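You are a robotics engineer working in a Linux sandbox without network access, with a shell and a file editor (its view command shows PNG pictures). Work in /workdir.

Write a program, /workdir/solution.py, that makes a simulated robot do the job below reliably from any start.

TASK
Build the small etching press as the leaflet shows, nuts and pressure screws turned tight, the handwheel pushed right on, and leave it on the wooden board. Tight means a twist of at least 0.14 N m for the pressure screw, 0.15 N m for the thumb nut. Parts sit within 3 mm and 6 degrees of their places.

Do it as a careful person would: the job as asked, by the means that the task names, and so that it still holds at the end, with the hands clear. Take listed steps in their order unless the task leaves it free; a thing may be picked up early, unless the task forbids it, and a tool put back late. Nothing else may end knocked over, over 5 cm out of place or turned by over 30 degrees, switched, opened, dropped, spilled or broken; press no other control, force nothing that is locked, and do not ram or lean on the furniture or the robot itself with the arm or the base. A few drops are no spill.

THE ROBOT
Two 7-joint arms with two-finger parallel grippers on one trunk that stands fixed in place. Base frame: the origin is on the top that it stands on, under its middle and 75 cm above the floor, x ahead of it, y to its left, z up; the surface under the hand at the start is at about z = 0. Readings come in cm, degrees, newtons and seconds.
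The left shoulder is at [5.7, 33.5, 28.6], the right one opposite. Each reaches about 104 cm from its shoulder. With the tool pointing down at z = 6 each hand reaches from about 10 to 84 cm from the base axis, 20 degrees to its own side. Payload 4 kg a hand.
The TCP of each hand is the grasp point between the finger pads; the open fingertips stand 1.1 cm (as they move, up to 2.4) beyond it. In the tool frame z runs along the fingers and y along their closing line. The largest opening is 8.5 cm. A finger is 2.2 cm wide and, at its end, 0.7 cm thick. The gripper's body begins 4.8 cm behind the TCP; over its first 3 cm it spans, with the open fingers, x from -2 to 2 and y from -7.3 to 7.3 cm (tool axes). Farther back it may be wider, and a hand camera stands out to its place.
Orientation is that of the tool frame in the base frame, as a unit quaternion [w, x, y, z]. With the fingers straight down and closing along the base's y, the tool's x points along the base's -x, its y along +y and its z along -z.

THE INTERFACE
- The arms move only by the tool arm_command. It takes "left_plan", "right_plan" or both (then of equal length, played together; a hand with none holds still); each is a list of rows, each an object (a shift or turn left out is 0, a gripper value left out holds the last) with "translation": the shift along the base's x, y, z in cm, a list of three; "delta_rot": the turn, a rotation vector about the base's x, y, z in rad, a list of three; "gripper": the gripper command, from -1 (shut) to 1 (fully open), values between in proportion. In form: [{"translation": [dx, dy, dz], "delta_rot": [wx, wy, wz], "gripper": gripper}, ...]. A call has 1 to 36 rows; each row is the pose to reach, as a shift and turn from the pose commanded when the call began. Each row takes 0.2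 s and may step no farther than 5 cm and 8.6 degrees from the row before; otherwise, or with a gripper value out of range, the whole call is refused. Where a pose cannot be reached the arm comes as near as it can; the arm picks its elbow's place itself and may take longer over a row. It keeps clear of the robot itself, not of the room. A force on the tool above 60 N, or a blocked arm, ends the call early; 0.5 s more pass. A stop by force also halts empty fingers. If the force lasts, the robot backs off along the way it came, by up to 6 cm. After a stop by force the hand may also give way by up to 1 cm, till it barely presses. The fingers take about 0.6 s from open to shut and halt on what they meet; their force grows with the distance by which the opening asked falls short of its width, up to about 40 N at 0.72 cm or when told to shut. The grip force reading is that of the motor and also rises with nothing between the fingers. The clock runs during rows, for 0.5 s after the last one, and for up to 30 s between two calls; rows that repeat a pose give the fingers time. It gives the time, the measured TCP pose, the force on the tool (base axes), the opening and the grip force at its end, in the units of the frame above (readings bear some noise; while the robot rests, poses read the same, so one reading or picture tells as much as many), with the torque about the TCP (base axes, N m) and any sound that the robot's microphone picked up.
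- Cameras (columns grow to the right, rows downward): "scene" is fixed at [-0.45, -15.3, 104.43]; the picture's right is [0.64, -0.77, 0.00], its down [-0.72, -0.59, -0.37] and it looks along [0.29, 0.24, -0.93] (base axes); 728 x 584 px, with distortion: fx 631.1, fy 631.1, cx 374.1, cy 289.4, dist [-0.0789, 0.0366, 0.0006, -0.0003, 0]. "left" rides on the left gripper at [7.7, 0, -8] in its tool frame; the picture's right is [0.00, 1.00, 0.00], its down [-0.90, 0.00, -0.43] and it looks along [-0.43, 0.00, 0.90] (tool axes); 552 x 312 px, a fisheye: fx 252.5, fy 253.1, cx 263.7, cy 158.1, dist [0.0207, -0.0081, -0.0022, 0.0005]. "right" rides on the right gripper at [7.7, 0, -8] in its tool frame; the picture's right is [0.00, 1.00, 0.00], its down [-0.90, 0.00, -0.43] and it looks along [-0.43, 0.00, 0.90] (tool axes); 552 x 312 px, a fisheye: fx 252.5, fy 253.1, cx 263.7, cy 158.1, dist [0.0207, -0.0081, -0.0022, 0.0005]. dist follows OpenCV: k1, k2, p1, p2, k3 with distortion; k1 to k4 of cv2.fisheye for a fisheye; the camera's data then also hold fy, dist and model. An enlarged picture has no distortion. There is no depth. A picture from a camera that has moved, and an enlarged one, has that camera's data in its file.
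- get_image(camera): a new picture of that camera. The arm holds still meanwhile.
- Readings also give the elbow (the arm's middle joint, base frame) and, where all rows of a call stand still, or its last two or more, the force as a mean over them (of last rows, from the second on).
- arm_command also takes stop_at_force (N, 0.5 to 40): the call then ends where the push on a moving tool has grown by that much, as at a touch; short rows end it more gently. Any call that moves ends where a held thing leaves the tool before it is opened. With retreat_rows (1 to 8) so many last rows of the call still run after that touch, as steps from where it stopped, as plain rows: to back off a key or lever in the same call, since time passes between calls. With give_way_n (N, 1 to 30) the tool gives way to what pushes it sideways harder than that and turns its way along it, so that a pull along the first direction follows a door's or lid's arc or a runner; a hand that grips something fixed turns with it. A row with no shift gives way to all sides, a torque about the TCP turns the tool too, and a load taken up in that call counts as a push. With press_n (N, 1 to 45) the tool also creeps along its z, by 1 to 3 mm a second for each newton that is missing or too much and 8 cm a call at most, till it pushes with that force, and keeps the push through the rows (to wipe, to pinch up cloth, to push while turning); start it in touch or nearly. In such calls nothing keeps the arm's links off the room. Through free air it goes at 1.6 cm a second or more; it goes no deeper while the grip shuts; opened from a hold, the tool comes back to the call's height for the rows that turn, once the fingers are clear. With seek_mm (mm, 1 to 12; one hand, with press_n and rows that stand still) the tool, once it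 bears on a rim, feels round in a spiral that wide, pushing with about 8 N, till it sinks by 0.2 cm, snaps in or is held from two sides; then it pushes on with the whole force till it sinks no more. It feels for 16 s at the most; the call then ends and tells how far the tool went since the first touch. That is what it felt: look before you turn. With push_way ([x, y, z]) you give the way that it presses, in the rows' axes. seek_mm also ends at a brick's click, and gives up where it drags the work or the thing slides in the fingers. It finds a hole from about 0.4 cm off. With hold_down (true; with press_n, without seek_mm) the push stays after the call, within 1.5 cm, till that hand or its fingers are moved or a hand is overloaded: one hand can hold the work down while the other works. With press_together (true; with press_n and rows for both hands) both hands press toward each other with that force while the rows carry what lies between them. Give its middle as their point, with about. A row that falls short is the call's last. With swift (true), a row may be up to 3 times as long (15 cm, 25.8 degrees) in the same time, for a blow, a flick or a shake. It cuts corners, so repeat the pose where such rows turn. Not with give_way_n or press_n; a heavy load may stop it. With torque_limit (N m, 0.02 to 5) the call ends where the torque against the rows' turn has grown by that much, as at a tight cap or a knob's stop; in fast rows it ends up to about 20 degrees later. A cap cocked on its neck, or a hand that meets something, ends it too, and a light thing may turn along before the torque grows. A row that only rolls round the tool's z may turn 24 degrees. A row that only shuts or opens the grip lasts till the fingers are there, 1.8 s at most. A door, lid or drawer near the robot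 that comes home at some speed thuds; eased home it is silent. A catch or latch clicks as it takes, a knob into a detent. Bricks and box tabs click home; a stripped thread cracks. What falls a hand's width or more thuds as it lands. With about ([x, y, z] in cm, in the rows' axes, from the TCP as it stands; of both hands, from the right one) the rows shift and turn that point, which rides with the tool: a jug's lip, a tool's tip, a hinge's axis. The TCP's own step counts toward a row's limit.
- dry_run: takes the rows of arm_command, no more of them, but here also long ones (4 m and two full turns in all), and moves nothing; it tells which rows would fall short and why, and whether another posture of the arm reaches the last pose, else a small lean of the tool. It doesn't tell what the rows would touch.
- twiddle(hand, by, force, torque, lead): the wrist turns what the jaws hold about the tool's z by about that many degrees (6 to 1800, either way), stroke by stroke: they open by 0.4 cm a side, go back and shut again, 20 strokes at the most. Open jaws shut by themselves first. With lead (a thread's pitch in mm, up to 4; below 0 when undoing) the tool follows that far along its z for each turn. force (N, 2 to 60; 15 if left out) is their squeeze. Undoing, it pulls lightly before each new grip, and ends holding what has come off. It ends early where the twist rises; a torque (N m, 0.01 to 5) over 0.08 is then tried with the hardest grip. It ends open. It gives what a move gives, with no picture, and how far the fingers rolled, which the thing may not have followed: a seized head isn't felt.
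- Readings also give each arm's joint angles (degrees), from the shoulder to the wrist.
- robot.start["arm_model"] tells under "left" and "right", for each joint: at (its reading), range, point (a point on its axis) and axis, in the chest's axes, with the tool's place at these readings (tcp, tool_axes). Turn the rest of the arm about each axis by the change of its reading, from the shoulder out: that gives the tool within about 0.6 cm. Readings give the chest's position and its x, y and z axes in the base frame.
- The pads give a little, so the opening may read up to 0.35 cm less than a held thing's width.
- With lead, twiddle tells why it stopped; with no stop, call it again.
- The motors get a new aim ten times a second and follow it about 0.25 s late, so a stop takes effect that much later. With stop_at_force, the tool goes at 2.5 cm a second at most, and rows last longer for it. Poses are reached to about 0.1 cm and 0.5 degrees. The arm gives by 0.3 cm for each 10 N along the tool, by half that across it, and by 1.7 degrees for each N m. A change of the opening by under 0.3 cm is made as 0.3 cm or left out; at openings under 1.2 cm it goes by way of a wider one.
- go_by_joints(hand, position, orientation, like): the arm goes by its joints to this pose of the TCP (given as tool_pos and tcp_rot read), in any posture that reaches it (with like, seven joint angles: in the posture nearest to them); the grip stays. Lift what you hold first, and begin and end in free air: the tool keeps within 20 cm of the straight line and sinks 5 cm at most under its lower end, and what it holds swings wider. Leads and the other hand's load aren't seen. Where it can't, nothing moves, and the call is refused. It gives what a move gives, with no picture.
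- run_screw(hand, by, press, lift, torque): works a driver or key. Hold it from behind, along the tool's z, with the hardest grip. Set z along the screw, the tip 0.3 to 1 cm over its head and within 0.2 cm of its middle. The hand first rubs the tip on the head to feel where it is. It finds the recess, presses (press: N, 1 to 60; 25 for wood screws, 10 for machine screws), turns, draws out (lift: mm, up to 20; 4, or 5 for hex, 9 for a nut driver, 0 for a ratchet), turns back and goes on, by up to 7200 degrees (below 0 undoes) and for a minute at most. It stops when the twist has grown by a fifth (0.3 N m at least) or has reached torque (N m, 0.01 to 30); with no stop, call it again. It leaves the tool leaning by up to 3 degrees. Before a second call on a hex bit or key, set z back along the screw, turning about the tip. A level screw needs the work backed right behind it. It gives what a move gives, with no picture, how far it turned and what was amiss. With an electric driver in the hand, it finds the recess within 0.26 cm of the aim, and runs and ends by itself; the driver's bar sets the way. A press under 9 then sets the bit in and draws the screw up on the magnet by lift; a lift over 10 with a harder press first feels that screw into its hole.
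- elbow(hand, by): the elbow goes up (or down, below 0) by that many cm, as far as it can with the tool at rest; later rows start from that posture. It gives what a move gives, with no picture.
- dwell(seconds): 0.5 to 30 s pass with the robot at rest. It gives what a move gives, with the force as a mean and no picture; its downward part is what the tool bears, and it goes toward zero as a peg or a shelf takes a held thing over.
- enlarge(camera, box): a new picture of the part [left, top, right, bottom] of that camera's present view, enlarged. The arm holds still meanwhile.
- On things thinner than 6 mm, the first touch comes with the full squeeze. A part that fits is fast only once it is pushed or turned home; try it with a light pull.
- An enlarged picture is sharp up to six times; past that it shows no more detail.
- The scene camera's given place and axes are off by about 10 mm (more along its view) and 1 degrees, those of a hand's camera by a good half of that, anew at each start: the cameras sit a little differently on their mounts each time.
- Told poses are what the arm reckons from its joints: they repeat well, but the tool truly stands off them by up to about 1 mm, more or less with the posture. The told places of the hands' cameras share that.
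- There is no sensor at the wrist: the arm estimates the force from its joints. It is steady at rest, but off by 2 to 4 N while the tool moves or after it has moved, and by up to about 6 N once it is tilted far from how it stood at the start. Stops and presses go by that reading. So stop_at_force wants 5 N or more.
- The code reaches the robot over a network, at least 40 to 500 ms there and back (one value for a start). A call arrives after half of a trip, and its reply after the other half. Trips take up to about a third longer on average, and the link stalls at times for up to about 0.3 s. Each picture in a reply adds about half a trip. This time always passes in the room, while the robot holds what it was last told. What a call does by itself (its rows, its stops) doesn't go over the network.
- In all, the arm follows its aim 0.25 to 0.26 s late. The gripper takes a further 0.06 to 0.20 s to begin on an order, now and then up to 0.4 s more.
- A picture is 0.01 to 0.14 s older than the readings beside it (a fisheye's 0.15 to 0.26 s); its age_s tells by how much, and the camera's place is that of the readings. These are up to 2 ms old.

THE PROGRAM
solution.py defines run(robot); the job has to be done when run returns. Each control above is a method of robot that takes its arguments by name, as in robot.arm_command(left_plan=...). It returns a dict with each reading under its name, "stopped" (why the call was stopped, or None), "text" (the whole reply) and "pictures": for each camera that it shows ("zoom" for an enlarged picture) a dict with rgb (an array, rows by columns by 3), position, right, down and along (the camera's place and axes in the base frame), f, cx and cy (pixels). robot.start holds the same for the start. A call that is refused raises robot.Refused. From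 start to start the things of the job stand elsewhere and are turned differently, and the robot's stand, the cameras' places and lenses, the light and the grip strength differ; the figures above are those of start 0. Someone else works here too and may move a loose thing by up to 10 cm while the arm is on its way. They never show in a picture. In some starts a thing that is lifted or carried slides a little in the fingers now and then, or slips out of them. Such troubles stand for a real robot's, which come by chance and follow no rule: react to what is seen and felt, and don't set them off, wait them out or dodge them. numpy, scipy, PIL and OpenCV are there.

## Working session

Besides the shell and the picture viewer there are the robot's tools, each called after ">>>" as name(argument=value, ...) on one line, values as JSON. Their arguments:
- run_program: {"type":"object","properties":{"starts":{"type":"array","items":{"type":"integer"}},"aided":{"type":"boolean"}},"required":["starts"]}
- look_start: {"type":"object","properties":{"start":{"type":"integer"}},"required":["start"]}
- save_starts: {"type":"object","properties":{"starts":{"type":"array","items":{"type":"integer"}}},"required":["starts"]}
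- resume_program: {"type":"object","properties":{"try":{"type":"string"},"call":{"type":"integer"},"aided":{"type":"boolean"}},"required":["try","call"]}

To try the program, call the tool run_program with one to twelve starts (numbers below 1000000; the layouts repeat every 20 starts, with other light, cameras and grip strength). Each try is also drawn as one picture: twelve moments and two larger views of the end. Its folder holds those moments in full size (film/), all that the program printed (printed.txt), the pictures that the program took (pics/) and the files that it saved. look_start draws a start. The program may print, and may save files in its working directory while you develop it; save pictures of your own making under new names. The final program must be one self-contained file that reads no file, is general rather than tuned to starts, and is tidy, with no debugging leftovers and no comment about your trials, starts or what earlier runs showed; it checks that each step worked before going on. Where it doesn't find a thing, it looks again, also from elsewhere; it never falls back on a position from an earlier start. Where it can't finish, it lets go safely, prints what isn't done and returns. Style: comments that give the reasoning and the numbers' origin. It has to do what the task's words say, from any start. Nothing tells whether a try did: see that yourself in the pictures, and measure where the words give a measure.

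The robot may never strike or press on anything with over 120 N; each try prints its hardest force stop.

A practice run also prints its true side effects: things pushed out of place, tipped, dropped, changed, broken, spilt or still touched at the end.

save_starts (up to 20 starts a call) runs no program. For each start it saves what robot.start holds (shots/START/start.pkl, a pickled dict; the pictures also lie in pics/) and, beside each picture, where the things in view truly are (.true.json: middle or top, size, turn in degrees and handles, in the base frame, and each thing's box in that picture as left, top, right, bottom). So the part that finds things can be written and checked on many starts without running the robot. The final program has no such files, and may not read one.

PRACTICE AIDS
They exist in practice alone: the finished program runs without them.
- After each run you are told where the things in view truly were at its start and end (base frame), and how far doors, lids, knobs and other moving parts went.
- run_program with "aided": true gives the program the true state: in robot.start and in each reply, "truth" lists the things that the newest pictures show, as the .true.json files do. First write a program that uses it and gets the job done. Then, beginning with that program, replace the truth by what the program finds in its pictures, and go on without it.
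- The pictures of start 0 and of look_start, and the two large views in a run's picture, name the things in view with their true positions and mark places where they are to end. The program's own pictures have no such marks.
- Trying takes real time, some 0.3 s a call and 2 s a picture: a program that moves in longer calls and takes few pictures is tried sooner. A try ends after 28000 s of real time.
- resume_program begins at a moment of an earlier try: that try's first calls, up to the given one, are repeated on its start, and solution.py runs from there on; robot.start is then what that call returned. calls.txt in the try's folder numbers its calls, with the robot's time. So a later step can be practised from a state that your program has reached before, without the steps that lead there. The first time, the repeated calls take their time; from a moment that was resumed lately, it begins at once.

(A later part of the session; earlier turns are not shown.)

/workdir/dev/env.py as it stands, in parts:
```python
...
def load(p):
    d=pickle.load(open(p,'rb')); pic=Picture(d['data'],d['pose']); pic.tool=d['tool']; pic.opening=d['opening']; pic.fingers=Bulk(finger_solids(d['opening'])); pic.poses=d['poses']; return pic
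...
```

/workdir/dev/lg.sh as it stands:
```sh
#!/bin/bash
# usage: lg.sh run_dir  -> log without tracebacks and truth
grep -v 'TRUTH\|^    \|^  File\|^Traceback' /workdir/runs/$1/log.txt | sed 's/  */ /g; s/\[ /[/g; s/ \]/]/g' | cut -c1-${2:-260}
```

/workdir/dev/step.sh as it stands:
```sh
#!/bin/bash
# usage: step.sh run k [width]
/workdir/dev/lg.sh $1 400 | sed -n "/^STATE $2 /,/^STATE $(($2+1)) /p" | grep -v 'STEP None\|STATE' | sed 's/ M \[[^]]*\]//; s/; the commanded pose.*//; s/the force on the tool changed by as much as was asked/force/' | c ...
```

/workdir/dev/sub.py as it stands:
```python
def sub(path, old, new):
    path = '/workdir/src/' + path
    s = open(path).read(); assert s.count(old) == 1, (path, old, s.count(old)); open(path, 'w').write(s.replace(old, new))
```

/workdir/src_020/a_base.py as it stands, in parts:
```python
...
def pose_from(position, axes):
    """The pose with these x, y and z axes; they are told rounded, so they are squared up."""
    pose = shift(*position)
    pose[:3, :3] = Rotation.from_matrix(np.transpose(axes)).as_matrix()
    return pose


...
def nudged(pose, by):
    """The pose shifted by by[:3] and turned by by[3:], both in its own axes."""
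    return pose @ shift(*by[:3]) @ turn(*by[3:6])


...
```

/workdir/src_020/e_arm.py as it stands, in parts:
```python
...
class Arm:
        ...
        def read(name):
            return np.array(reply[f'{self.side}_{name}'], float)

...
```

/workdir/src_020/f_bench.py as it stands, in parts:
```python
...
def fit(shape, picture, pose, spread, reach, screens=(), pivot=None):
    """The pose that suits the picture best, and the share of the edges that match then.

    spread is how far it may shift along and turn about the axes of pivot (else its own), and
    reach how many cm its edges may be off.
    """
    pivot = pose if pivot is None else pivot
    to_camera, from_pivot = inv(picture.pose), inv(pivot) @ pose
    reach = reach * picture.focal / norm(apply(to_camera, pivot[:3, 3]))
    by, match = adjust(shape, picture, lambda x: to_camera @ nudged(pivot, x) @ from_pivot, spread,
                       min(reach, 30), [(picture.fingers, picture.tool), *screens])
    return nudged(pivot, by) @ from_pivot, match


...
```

```bash
cd /workdir && python3 - <<'E'
import pickle,numpy as np
for n in (53,50,61):
    print(n,[f"{abs(np.linalg.svd(pickle.load(open(f'runs/020_start{n}/state{k}.pkl','rb'))['frame'][:3,:3])[1]-1).max():.0e}" for k in range(19)])
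E
```

```text
53 ['0e+00', '2e-16', '6e-15', '6e-14', '5e-13', '5e-12', '4e-11', '4e-10', '3e-09', '3e-08', '3e-07', '2e-06', '2e-05', '2e-04', '4e-16', '6e-16', '1e-14', '1e-13', '3e-11']
50 ['1e-16', '2e-16', '2e-15', '1e-14', '1e-13', '1e-12', '1e-11', '9e-11', '8e-10', '8e-09', '7e-08', '6e-07', '6e-06', '5e-05', '4e-04', '2e-16', '1e-14', '1e-13', '3e-11']
61 ['1e-16', '2e-16', '2e-15', '2e-14', '2e-13', '2e-12', '1e-11', '1e-10', '1e-09', '1e-08', '9e-08', '8e-07', '8e-06', '7e-05', '6e-04', '6e-03', '1e-15', '1e-14', '4e-16']
```

```bash
cd /workdir && python3 - <<'E'
exec(open('dev/sub.py').read())
sub('f_bench.py','''    return nudged(pivot, by) @ from_pivot, match
''','''    # Squared up, since rounding errors would triple each time a result is fitted again.
    pose = nudged(pivot, by) @ from_pivot
    return pose_from(pose[:3, 3], pose[:3, :3].T), match
''')
E
dev/step.sh 020_start52 17 200 | grep -v ' frame '; dev/step.sh 020_start57 17 150 | grep -v ' frame \|joints\|REFUSED\|elbow' | tail -22
```

```text
[724|2317s] hex [31.859 1.068 7.318] [-11.08 -0.03 -0.28] 0.970 [-0.001 0.011 6.385] [-11.11 0.02 -0.03] -> v104_hex
[724|2317s] plan handwheel 3.269 left [23.4 -31.011 5.598] [-0. 0.01 179.86] 1.200
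[726|2324s] joints right [19.6 -62.35 32.] [0. 0. 115.77] [52.3 -45.1 65.7 103.4 40.6 96.7 -52.8] [-65. 3. 0. 102. 0. 76. 1.] 0.254
[728|2335s] joints left [23.4 -31.011 21.] [-0. 0.01 179.86] [-94.5 -61.4 -124.4 33. -46.9 97.5 -58.5] [75. 56. 0. 34. 0. 90. -75.] 0.120
REFUSED go_by_joints it found no way there; nothing moved
 <730 elbow> left hand out of reach, approached as far as the arm can: row 1
[733|2340s] take [23.779 -30.947 4.924] [0.06 -0.15 -0.02] -> v105_take
[737|2346s] shut left [23.35 -30.94 5.69] [0.54 -0.54 -180.] F [-3.4 0.1 1.3] w 8.010 41.000
[740|2352s] joints left [20.16 1.241 21.] [-0.07 17.35 178.91] [-79.7 -9.5 -131.3 120.2 -19. 46.1 -39.9] [61. 6. 0. 121. -8. 43. -56.] 0.136
REFUSED go_by_joints it found no way there; nothing moved
 <742 elbow> left hand out of reach, approached as far as the arm can: row 1
[745|2356s] held [20.625 1.127 12.287] [-10.93 -0.08 -0.23] 0.939 slid [0.053 0.027 0.042] [-0.38 -0.13 -0.13] -> v106_held
[751|2362s] off [0.091 -0.002 0.013] [-0.224 -0.026 -0.022]
[756|2376s] backed [0.038 0.002 0.026] right [40.49 1.06 9.14] [30.39 -0.18 177.3] F [2.1 -1.5 -1.4] w 0.000 30.800
[757|2379s] in 1.56 left [22.09 1.27 8.03] [0.9 16.68 178.65] F [-14.9 0.9 0.9] w 8.010 40.400
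[757|2379s] after right [40.49 1.06 9.14] [30.39 -0.18 177.3] F [2.1 -1.5 -1.4] w 0.000 30.800
[766|2399s] joints left [24.095 -1.915 21.] [-0. -0. -90.] [-75.2 -30.3 -113.7 103.3 -30.2 66.6 -118.7] [62. 18. 0. 105. 0. 58. -152.] 0.202
REFUSED go_by_joints it found no way there; nothing moved
 <768 elbow> left hand out of reach, approached as far as the arm can: row 1
[772|2403s] measure [22.619 1.068 7.296] [-10.99 0.94 -0.34] 0.890 [-9.256 -0.007 6.396] [0.09 0.95 -0.47] -> v107_measure
[774|2413s] joints left [20.319 1.073 21.] [0.03 -0.05 0.04] [-91.9 -14.2 -148.1 111.6 -9. 56.3 127.9] [66. 12. 0. 112. 0. 56. 114.] 0.150
REFUSED go_by_joints it found no way there; nothing moved
 <776 elbow> left hand out of reach, approached as far as the arm can: row 1
[784|2435s] backed [0.038 -0.036 0.007] right [40.57 1.05 9.1] [30.2 0.18 177.22] F [2.1 -1. 0.] w 0.000 30.100
[785|2440s] pushed [0.086 0.005 -0.013] left [22.56 1.08 8.09] [0.23 0.34 -0.57] F [-24.2 -0.2 5.7] w 6.400 0.800
[786|2442s] after right [40.57 1.05 9.1] [30.2 0.18 177.22] F [2.1 -1. 0.] w 0.000 30.100
[793|2456s] joints left [26.296 -1.045 21.] [0. 0. -45.] [-111.6 -18.6 -163.4 103.8 -5.9 58.4 175.3] [59. 18. 0. 104. 0. 58. 166.] 0.121
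REFUSED go_by_joints it found no way there; nothing moved
 <795 elbow> left hand out of reach, approached as far as the arm can: row 1
[799|2459s] measure [24.181 1.147 7.329] [-11.09 0.26 0.02] 0.905 [-7.688 0.042 6.427] [-0.01 0.3 0.05] -> v108_measure
[802|2471s] joints left [31.87 -1.901 21.] [-0. -0. -90.] [-82.5 -52.5 -88.6 95.8 -52.5 87.4 -92.2] [53. 22. 0. 97. 0. 60. -143.] 0.180
[806|2479s] measure [31.901 0.966 4.913] [0.11 -0.22 0.27] 0.882 [0.003 -0.061 3.987] [0.09 -0.17 0.25] -> v109_measure
[642|2246s] hex [31.818 6.065 7.251] [-14.52 0.06 -0.36] 0.767 [0.003 0.016 6.367] [-14.51 0.02 -0.04] -> v090_hex
[642|2246s] plan handwheel 3.833 left [23.299 -26.004 5.584] [-0.02 -15.7 179.11] 1.200
[651|2271s] take [23.763 -25.985 4.934] [-0.01 -0.08 -0.27] -> v091_take
[655|2278s] shut left [23.33 -26.1 5.62] [-0. -15.8 178.84] F [-0.2 -1.1 -1.] w 7.880 42.100
[663|2288s] held [20.52 6.165 11.637] [-14.51 -0.11 -0.39] 0.938 slid [0.021 -0.003 0.688] [-0.16 0.14 0.04] -> v092_held
[669|2303s] off [-0.012 0.011 0.048] [-0.209 -0.14 -0.093]
[674|2319s] backed [-0.117 -0.042 0.04] right [40.4 5.9 9.12] [30.73 0.18 177.01] F [1.9 0.3 2.2] w 0.000 31.700
[675|2322s] in 1.79 left [21.98 6.2 8.65] [1.8 7. 179.4] F [-15.6 -1.3 2.5] w 7.880 42.000
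 <676 arm_command> the left tool went since the first touch: [0.07, -0.03, -0.03] | stopped in row 3 (left hand): it sank and bears again, or is held 
[677|2335s] sought 1.69 left [22.09 6.2 8.66] [2.33 5.74 179.32] F [-14.5 -2.2 3.2] w 7.880 42.400
[677|2335s] after right [40.4 5.9 9.12] [30.73 0.18 177.01] F [1.9 0.3 2.2] w 0.000 31.700
[690|2364s] measure [22.574 6.083 7.283] [-14.51 1.85 -0.13] 0.986 [-9.447 0.016 6.384] [0.03 1.85 -0.08] -> v093_measure
[699|2391s] backed [-0.129 -0.048 0.024] right [40.55 5.93 9.11] [31.1 -0.36 177.06] F [2.2 0.9 0.1] w 0.000 31.400
 <700 arm_command> stopped in row 24 (left hand): force
[700|2397s] pushed [-0.68 0.023 -0.043] left [21.94 6.09 8.06] [0.9 0. 179.2] F [1.2 -1. -1.3] w 6.400 0.000
[701|2398s] after right [40.55 5.93 9.11] [31.1 -0.36 177.06] F [2.2 0.9 0.1] w 0.000 31.400
[711|2417s] measure [23.771 6.166 7.281] [-14.47 1.12 -0.78] 0.988 [-8.506 0.036 6.378] [0.03 1.01 -0.46] -> v094_measure
[720|2444s] backed [-0.095 0.013 0.128] right [40.84 6.01 9.21] [30.63 -0.18 176.44] F [3.9 -0.3 1.1] w 0.000 31.200
[721|2449s] pushed [0.073 0.083 -0.007] left [22.95 6.22 8.1] [1.07 -0.54 178.74] F [-22.3 -3.3 3.] w 6.400 0.300
[722|2450s] after right [40.84 6.01 9.21] [30.63 -0.18 176.44] F [3.9 -0.3 1.1] w 0.000 31.200
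[732|2469s] measure [24.544 6.028 7.189] [-14.51 0.15 -0.52] 0.863 [-7.733 -0.067 6.289] [0.01 0.09 -0.1] -> v095_measure
[737|2474s] measure [32.337 6.032 4.834] [0.2 -0.1 -0.57] 0.905 [0.047 -0.048 3.94] [0.21 -0.09 -0.17] -> v096_measure
```

```bash
cd /workdir && f() { echo == $1 $2; dev/step.sh 020_start$1 $2 ${3:-135} | grep -v ' frame \|joints\|REFUSED\|elbow\|survey\| off ' | sed 's/ F \[.*//; s/ -> v\([0-9]*\).*/ v\1/'; }; f 52 7; f 52 8; f 52 9; f 69 1;  f 57 1; f 56 0
```

```text
== 52 7
[245|439s] plan bearing block 1.664 left [22.814 -13.472 4.293] [0.01 0.02 90.06] 1.300
[252|448s] take [22.762 -13.425 1.732] [0.33 -179.83 0.18] v027
[257|456s] missed left [22.85 -13.42 4.37] [-0.13 0.38 90.4]
[259|459s] plan bearing block 1.669 left [29.838 -13.431 4.297] [-0.01 0.07 90.49] 1.300
[264|471s] take [29.777 -13.379 1.702] [0.3 -179.92 0.25] v028
[268|478s] shut left [29.76 -13.41 4.36] [-0. 0.38 89.68]
[273|484s] held [37.273 1.082 10.982] [-179.62 -0.93 0.41] 0.764 slid [0.005 0.032 -0.016] [-0.5 -0.3 -0.1] v029
[280|493s] in 1.38 left [37.3 1.08 11.66] [-0.25 -0.25 90.]
 <285 arm_command> stopped in row 9 (left hand): force
[285|501s] pressed -0.08 left [37.5 1.07 10.85] [-0. 0.25 90.4]
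[289|504s] measure [37.276 1.059 7.73] [0.41 -179.4 -2.48] 0.991 [5.51 -0.006 6.808] [1.56 0.6 0.08] v030
== 52 8
[289|504s] plan bearing block 1.678 left [22.769 -13.419 4.326] [0.04 0.22 90.21] 1.300
[293|510s] gone v031
[306|537s] search bearing block 0 [22.907 -19.714 1.698] [3.86 -179.89 0.07]
[306|537s] plan bearing block 1.932 left [22.91 -19.712 3.652] [-0.1 -0.07 -177.54] 0.000 DETOUR [43.942 13.118 1.7] [0. 180. -0.]
[311|561s] take [22.901 -19.652 1.735] [4.32 -179.91 0.02] v036
[315|568s] shut left [22.85 -19.67 3.75] [0. -0.18 -177.25]
[320|576s] held [43.978 13.038 3.659] [179.93 0.14 -0.69] 0.892 slid [0.083 0.038 0.027] [0.04 0.02 -0.2] v037
[326|582s] in 0.07 left [43.82 13.09 3.75] [-0.18 -0.36 179.88]
[329|587s] plan bearing block 1.658 left [43.942 13.118 4.293] [-0. -0. 90.] 1.300
[333|594s] take [43.872 13.058 1.752] [-0.02 179.93 -0.08] v038
[337|600s] shut left [43.93 13.03 4.35] [-0. 0.13 90.]
[343|608s] held [26.194 1.125 10.831] [179.19 0.51 0.18] 0.776 slid [-0.08 0.032 0.196] [0.28 0.64 -0.16] v039
[350|618s] in 1.25 left [26.36 0.95 11.77] [0.76 -0.51 90.08]
 <355 arm_command> stopped in row 9 (left hand): force
[355|626s] pressed -0.10 left [26.08 1.05 10.85] [-0.25 0. 90.49]
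[359|629s] measure [26.295 1.099 7.725] [-0.57 179.48 0.83] 0.992 [-5.493 0.013 6.801] [0.53 -0.47 0.2] v040
== 52 9
[359|629s] plan bridge 2.245 left [45.076 -17.345 3.21] [-0.03 -0.02 0.28] 0.000
[363|636s] take [44.987 -17.298 1.967] [0.05 0.23 0.27] v041
[367|642s] shut left [44.98 -17.27 3.25] [0.23 0. 0.57]
[373|650s] held [37.306 1.091 12.448] [-0.17 0.52 0.23] 0.862 slid [-0.1 0.011 0.101] [0.17 0.4 -0.11] v042
 <380 arm_command> stopped in row 7 (left hand): force
[380|657s] in 0.80 left [37.21 1.01 11.24] [0.34 -0.57 0.34]
[383|660s] held [37.273 1.046 12.49] [-0.33 0.1 0.46] 0.871 slid [0.002 -0.003 -0.002] [0.04 -0.07 -0.] v043
 <390 arm_command> stopped in row 8 (left hand): force
[390|667s] in 0.25 left [37.19 1.14 10.7] [-0. -0.23 0.34]
[395|672s] measure [37.371 1.149 9.256] [0.04 7.6 0.32] 0.843 [5.58 0.062 8.341] [0.07 7.61 0.1] v044
 <400 arm_command> stopped in row 9 (left hand): force
[400|681s] pressed 0.17 left [37.52 1.11 12.11] [-0.13 -0.25 90.16]
[404|684s] measure [37.348 1.228 9.103] [-0.07 0.8 0.02] 0.820 [5.545 0.137 8.174] [-0.04 0.82 -0.21] v045
== 69 1
[79|206s] plan bearing block 4.328 right [18.138 30.598 3.621] [-15.75 -0.06 -179.24] 0.000 DETOUR [37.808 11.186 1.7] [0. 0. 0.]
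[83|220s] take [17.851 30.612 1.744] [0.02 0.13 -0.02] v009
[87|228s] shut right [18.13 30.62 3.62] [-15.65 -0.18 -179.2]
[92|236s] held [37.921 11.212 3.781] [0.04 0.6 -179.68] 0.898 slid [0.086 0.01 -0.05] [-0.01 0.12 -0.24] v010
[96|241s] in 0.04 right [38.08 11.23 3.63] [15.97 -0.18 178.71]
[99|247s] plan bearing block 1.959 right [37.808 11.186 3.593] [0. -0. -90.] 0.000
[103|254s] take [37.815 11.23 1.714] [-0.42 -0.08 -0.38] v011
[107|262s] shut right [37.78 11.2 3.62] [0.13 -0.25 -90.08]
[112|269s] held [21.29 16.151 10.934] [-0.13 0.49 179.96] 0.948 slid [0.033 0.017 0.012] [-0. -0.23 -0.12] v012
 <117 arm_command> stopped in row 3 (right hand): force
[117|275s] in 6.41 right [21.27 16.15 11.4] [0.25 0.13 -89.84]
 <118 arm_command> the right tool went since the first touch: [0.1, -0.07, -6.38] | stopped in row 3 (right hand): it sank and bears ag
[119|285s] sought -0.00 right [21.36 16.07 4.99] [-0.51 0. -89.68]
[125|292s] measure [21.343 16.154 3.211] [-0.07 0.12 0.19] 0.881 [-5.48 0.048 2.321] [-0.12 0.11 0.23] v013
== 57 1
[81|209s] plan bearing block 1.976 right [22.779 20.57 3.59] [-0.06 -0.01 -90.11] 0.000
[85|218s] take [22.803 20.555 1.72] [-0.42 0.07 -0.04] v009
[91|227s] shut right [22.84 20.5 3.62] [-0.13 0. -90.32]
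[96|234s] held [26.227 6.113 11.041] [-0.2 -0.41 179.2] 0.810 slid [0.063 0.011 0.006] [0.03 -0.06 0.39] v010
 <101 arm_command> stopped in row 4 (right hand): force
[101|241s] in 6.42 right [26.24 6.1 11.4] [0.13 -0.13 -89.35]
 <102 arm_command> the right tool went since the first touch: [0.06, 0.01, -6.33] | stopped in row 3 (right hand): it sank and bears ag
[103|248s] sought 0.09 right [26.31 6.09 5.07] [-0.13 -0.13 -89.84]
[109|256s] measure [26.277 6.126 3.269] [0.56 0.93 -0.23] 0.818 [-5.464 0.009 2.379] [0.55 0.91 -0.24] v011
[116|269s] shut right [26.25 6.12 5.18] [0.38 0. -90.]
[123|278s] measure [26.288 6.198 3.414] [0.88 0.93 -0.34] 0.858 [-5.468 0.102 2.516] [0.86 0.91 -0.27] v012
[130|290s] shut right [26.3 6.19 5.38] [-0.13 0. -90.08]
[137|299s] measure [26.309 6.112 3.252] [0.29 0.89 -0.21] 0.873 [-5.458 0.014 2.352] [0.26 0.86 -0.15] v013
== 56 0
[56|149s] plan bearing block 1.960 right [22.782 20.626 3.592] [-0.01 0.01 -90.12] 0.000
[60|185s] take [22.78 20.619 1.713] [-0.34 0.03 -0.12] v006
[64|194s] shut right [22.67 20.63 3.6] [-0.38 -0.25 -90.16]
[69|201s] held [37.28 6.173 10.942] [-0.27 0.08 179.98] 0.839 slid [0.013 0.01 -0.005] [-0.17 -0.05 -0.14] v007
[76|217s] in 0.05 right [37.28 6.09 5.03] [0.38 -0.25 -90.65]
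[82|225s] measure [37.247 6.202 3.282] [0.41 0.06 -0.16] 0.972 [5.496 0.024 2.386] [0.39 0.1 0.02] v008
[89|238s] shut right [37.29 6.21 5.32] [-0.13 -0.13 -90.16]
[96|248s] measure [37.273 6.145 3.234] [0.07 0.34 -0.19] 0.893 [5.517 0.029 2.338] [0.05 0.39 -0.01] v009
```

```bash
cd /workdir; ls; ls src dev; wc -l src/*.py; cat dev/build.sh
```

```text
__pycache__
dev
pics
runs
shots
solution.py
src
src_014
src_016
src_020
start0
dev:
b_shape_old.py
build.sh
dimfit.py
env.py
fit2.py
fit_frame.py
fit_frame2.py
fit_off.py
fit_parts.py
fit_parts2.py
fit_parts3.py
lg.sh
log.py
mont.py
rough.py
step.sh
sub.py
sum.py
t_cal.py
t_cal2.py
t_detour.py
t_held.py
t_ident.py
t_plan.py
t_survey.py
util.py
x_1.py
x_10.py
x_2.py
x_3.py
x_4.py
x_5.py
x_6.py
x_7.py
x_8.py
x_9.py
x_lib.py
x_survey.py

src:
a_base.py
b_shape.py
c_kit.py
d_vision.py
e_arm.py
e_kinds.py
f_bench.py
g_job.py
z_run.py
   73 src/a_base.py
  106 src/b_shape.py
   81 src/c_kit.py
  169 src/d_vision.py
  191 src/e_arm.py
   98 src/e_kinds.py
  381 src/f_bench.py
  594 src/g_job.py
    9 src/z_run.py
 1702 total
#!/bin/bash
# usage: dev/build.sh [extra dev file ...]; with no argument the final program
cd /workdir
if [ $# -eq 0 ]; then cat src/[a-z]_*.py > solution.py; else cat src/[a-y]_*.py "$@" > solution.py; fi
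python3 -m py_compile solution.py && wc -l solution.py
```

```bash
cd /workdir; cat src/a_base.py src/b_shape.py src/c_kit.py
```

```text
import contextlib
import functools
import itertools
import math

import cv2
import numpy as np
from scipy.optimize import least_squares
from scipy.spatial import ConvexHull
from scipy.spatial.transform import Rotation


# ----------------------------------------------------------------------------------------------
# Poses: 4 x 4 matrices, lengths in cm, angles in degrees
# ----------------------------------------------------------------------------------------------

def shift(x=0.0, y=0.0, z=0.0):
    pose = np.eye(4)
    pose[:3, 3] = x, y, z
    return pose


def turn(x=0.0, y=0.0, z=0.0):
    """The pose that turns by this rotation vector."""
    pose = np.eye(4)
    pose[:3, :3] = cv2.Rodrigues(np.radians([float(x), float(y), float(z)]))[0]
    return pose


def pose_from(position, axes):
    """The pose with these x, y and z axes; they are told rounded, so they are squared up."""
    pose = shift(*position)
    pose[:3, :3] = Rotation.from_matrix(np.transpose(axes)).as_matrix()
    return pose


def inv(pose):
    back = np.eye(4)
    back[:3, :3] = pose[:3, :3].T
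    back[:3, 3] = -pose[:3, :3].T @ pose[:3, 3]
    return back


def apply(pose, points):
    return np.asarray(points, float) @ pose[:3, :3].T + pose[:3, 3]


def nudged(pose, by):
    """The pose shifted by by[:3] and turned by by[3:], both in its own axes."""
    return pose @ shift(*by[:3]) @ turn(*by[3:6])


def turn_of(pose):
    return np.degrees(Rotation.from_matrix(pose[:3, :3]).as_rotvec())


def yaw_of(pose):
    return math.degrees(math.atan2(pose[1, 0], pose[0, 0]))


def tilt_of(pose):
    """By how many degrees the pose tips the vertical."""
    return math.degrees(math.acos(np.clip(pose[2, 2], -1, 1)))


def wrap(angle, period=360.0):
    return (angle + period / 2) % period - period / 2


def norm(vector):
    return float(np.linalg.norm(vector))


# ----------------------------------------------------------------------------------------------
# Shapes: unions of convex solids, with the edges that a camera can see on them
# ----------------------------------------------------------------------------------------------

def box(xs, ys, zs):
    return np.array(list(itertools.product(xs, ys, zs)), float)


def rounded(xs, ys, zs, radius):
    """A box with its edges rounded off, in facets of 30 degrees."""
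    corners = box(xs, ys, zs)
    arc = [(math.cos(a), math.sin(a), 0) for a in np.radians([0, 30, 60])]
    ways = np.vstack([np.roll(arc, k, axis=1) for k in range(3)])
    outward = np.sign(corners - corners.mean(axis=0))
    return (corners[:, None] + outward[:, None] * radius * (ways - 1)).reshape(-1, 3)


def slab(xs, outline):
    """A convex outline of (y, z) corners, drawn out along x."""
    return np.array([(x, y, z) for x in xs for y, z in outline], float)


def lathe(profile, axis=2, at=(0, 0, 0), sides=32):
    """A convex body of revolution from (place along the axis, radius) pairs."""
    angles = np.arange(sides) * 2 * np.pi / sides
    points = np.array([(r * np.cos(a), r * np.sin(a), h) for h, r in profile for a in angles])
    return np.roll(points, axis + 1, axis=1) + at


def mirrored(solids, *axes):
    for axis in axes:
        solids = solids + [solid * np.where(np.arange(3) == axis, -1, 1) for solid in solids]
    return solids


class Bulk:
    """A union of convex solids, each given by its corners."""

    def __init__(self, solids):
        self.hulls = [ConvexHull(solid) for solid in solids]
        self.corners = np.vstack(solids)
        planes = [np.unique(hull.equations.round(5) + 0.0, axis=0) for hull in self.hulls]
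        self.planes = np.vstack(planes)
        self.firsts = np.cumsum([0] + [len(p) for p in planes[:-1]])

    def distance(self, points):
        """How far the points lie outside (never too much; below 0 inside)."""
        heights = points @ self.planes[:, :3].T + self.planes[:, 3]
        return np.maximum.reduceat(heights, self.firsts, axis=1).min(axis=1)

    def hides(self, points, eye):
        """Which points lie behind the bulk as seen from the eye; its outer 0.012 don't count."""
        here = (points @ self.planes[:, :3].T + self.planes[:, 3] + 0.012).astype(np.float32)
        there = (self.planes[:, :3] @ eye + self.planes[:, 3] + 0.012).astype(np.float32)
        cross = here / np.where(abs(here - there) < 1e-6, np.float32(1e-6), here - there)
        enter = np.maximum.reduceat(np.where(here > 0, np.where(there > 0, 2, cross), 0),
                                    self.firsts, axis=1)
        leave = np.minimum.reduceat(np.where(there > 0, cross, 1), self.firsts, axis=1)
        return (enter < leave).any(axis=1)


class Shape(Bulk):
    """A bulk with points along its edges. Loops are the rims of holes; blunt solids show no edge."""

    def __init__(self, colour, solids, loops=(), blunt=(), step=0.15):
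        super().__init__([*solids, *blunt])
        self.colour = colour
        low, high = self.corners.min(axis=0), self.corners.max(axis=0)
        self.bounds = box(*zip(low, high))
        spots = np.random.default_rng(0).uniform(low, high, (2000, 3))
        self.inner = spots[self.distance(spots) < -0.03][:150]
        edges = [(a, b, np.zeros((2, 3))) for loop in loops for a, b in zip(loop, np.roll(loop, 1, 0))]
        for hull in self.hulls[:len(solids)]:
            for face, others in enumerate(hull.neighbors):
                for k, other in enumerate(others):
                    normals = hull.equations[[face, other], :3]
                    if other > face and normals[0] @ normals[1] < 0.9999:
                        edges.append((*hull.points[np.delete(hull.simplices[face], k)], normals))
        dots = [(a + (b - a) * (k + 0.5) / count, (b - a) / norm(b - a), normals)
                for a, b, normals in edges for count in [max(1, round(norm(b - a) / step))]
                for k in range(count)]
        self.points, self.ways, self.faces = (np.array(column) for column in zip(*dots))
        # Facets that meet at under 35 degrees stand for a round face: only its outline shows.
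        self.round = (self.faces[:, 0] * self.faces[:, 1]).sum(1) > math.cos(math.radians(35))
        self.real = self._on_crease()
        self.radius = np.linalg.norm(self.corners, axis=1).max()

    def _on_crease(self):
        """False on seams: there half or all of a small ring round the edge is inside the shape."""
        first = np.cross(self.ways, [0.31, 0.53, 0.79])
        first /= np.linalg.norm(first, axis=1, keepdims=True)
        second = np.cross(self.ways, first)
        inside = sum(self.distance(self.points + 0.01 * (np.cos(a) * first + np.sin(a) * second))
                     < 1e-4 for a in np.arange(24) * np.pi / 12)
        is_loop = ~self.faces.any(axis=(1, 2))
        return is_loop | np.where(self.round, inside < 14, (abs(inside - 12) > 1) & (inside < 23))

    def seen_from(self, eye, most=None):
        """The numbers of the edge points that show, thinned out to about so many."""
        facing = np.einsum('nij,nj->ni', self.faces, eye - self.points)
        shown = np.flatnonzero(self.real & (~self.round | (facing[:, 0] * facing[:, 1] < 0)))
        if most and len(shown) > 2 * most:
            shown = shown[np.linspace(0, len(shown) - 1, 2 * most).astype(int)]
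        return shown[~self.hides(self.points[shown], eye)]


# ----------------------------------------------------------------------------------------------
# The kit, measured in enlarged pictures. Each part has the axes that it has in the built press:
# x along the rollers, y along the bed, z up
# ----------------------------------------------------------------------------------------------

BOARD = 0.9  # the board's top over the table


def rim(radius, at, axis=2, sides=24):
    return lathe([(0, radius)], axis, at, sides)


def frame_shape():
    """A base with two cheeks; each has a slot for the blocks, two notches and two studs."""
    cheek = [slab((5.0, 6.0), outline) for outline in (
        [(0, .8), (1.22, .8), (1.22, 1.4), (0, 1.4)],
        [(1.22, .8), (3.6, .8), (3.6, 7.8), (1.42, 7.8), (1.22, 7.5)],
        [(3.6, .8), (4.6, .8), (4.6, 4.6), (3.6, 5.8)],
        [(4.6, .8), (5.87, .8), (5.87, 4.1), (5.6, 4.6), (4.6, 4.6)],
        [(5.87, .8), (6.53, .8), (6.53, 2.9), (5.87, 2.9)],
        [(6.53, .8), (8.4, .8), (7.6, 4.6), (6.8, 4.6), (6.53, 4.1)])]
    stud = lathe([(7.8, .3), (9.55, .3), (9.7, .2)], at=(5.5, 2.7, 0), sides=16)
    return Shape('green', mirrored(cheek + [stud], 0, 1), blunt=[box((-6.6, 6.6), (-9, 9), (0, .8))])


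def block_shape():
    """About its middle, with the seat for the journal upward; the flanges straddle the cheek."""
    web = [slab((-.825, .825), outline) for outline in (
        [(0, -.8), (.29, -.8), (.29, -.1), (0, -.1)],
        [(.29, -.8), (.513, -.8), (.513, .11), (.29, -.1)],
        [(.513, -.8), (1.08, -.8), (1.2, -.6), (1.2, .6), (1.08, .8), (.79, .8), (.513, .4)])]
    flange = slab((.525, .825), [(.95, -.8), (1.4, -.8), (1.6, -.6), (1.6, .6), (1.4, .8), (.95, .8)])
    return Shape('brass', mirrored(mirrored(web, 1) + mirrored([flange], 0, 1)), step=0.06)


def roller_shape(radius, journal, reach, *more):
    barrel = lathe([(-4.6, radius - .09), (-4.51, radius), (4.51, radius), (4.6, radius - .09)], 0)
    return Shape('steel', [barrel, lathe([(-reach, journal), (reach, journal)], 0, sides=24), *more], step=0.1)


def wheel_shape():
    """A rim in 36 pieces with its outer edges rounded, six spokes and a hub with a hexagonal hole."""
    section = [(.6, 3.11), (.6, 3.87), (.583, 3.935), (.535, 3.983), (.47, 4.0)]
    piece = [(side * x, r * math.cos(a), r * math.sin(a)) for x, r in section for side in (-1, 1)
             for a in np.radians([0, 10])]
    spoke = lathe([(1.0, .335), (3.2, .335)], 1, sides=12)
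    return Shape('red', [lathe([(-.9, 1.1), (.9, 1.1)], 0, sides=24)]
                 + [apply(turn(x=a), piece) for a in range(0, 360, 10)]
                 + [apply(turn(x=a), spoke) for a in range(0, 360, 60)],
                 loops=[rim(.515, (x, 0, 0), 0, 6) for x in (-.9, .9)], step=0.12)


PLANK = Shape('brown', [box((-14.45, 14.45), (-38.9, 38.9), (-BOARD, 0))], step=0.6)
FRAME = frame_shape()
BLOCK = block_shape()
LOWER_ROLLER = roller_shape(1.4, .5, 6.4)
GUIDE_ROLLER = roller_shape(.8, .3, 6.0)
HEX_END = Shape('steel', [lathe([(-9.2, .326), (-8.8, .5), (-6.8, .5)], 0, sides=6)], step=0.04)
UPPER_ROLLER = roller_shape(1.8, .5, 6.8, HEX_END.corners)
BED = Shape('brown', [rounded((-4.88, 4.88), (-8.96, 8.96), (0, .6), .07)]
            + mirrored([rounded((-2.46, 2.46), (7.81, 8.96), (.4, 2.17), .11)], 1))
BRIDGE = Shape('green', [box((-.9, .9), (-3.7, 3.7), (-.4, .4))],
               loops=[rim(r, (0, y, z)) for r, y in ((.356, -2.7), (.437, 0), (.356, 2.7))
                      for z in (-.4, .4)], step=0.08)
NUT = Shape('brass', [lathe([(.4, 1.05), (1.3, 1.05)], sides=12), lathe([(0, .7), (.4, .7)], sides=24)],
            loops=[rim(.33, (0, 0, z)) for z in (0, 1.3)], step=0.06)
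SCREW = Shape('black', [lathe([(0, .4), (3.53, .4)], sides=24), lathe([(3.53, 1.5), (4.52, 1.5)], sides=12)],
              blunt=[lathe([(4.52, 1.3), (4.7, .5)], sides=12)], step=0.08)
WHEEL = wheel_shape()


def holder_shape(*solids):
    """The wooden holders in which parts are laid out are only kept clear of, so they are rough."""
    return Shape('brown', mirrored([box(*spans) for spans in solids], 0, 1), step=0.3)


def cradle_shape(radius):
    return holder_shape([(3, 3.6), (0, radius + .45), (0, .65)],
                        [(3, 3.6), (radius + .1, radius + .45), (0, .7 + radius)])
```

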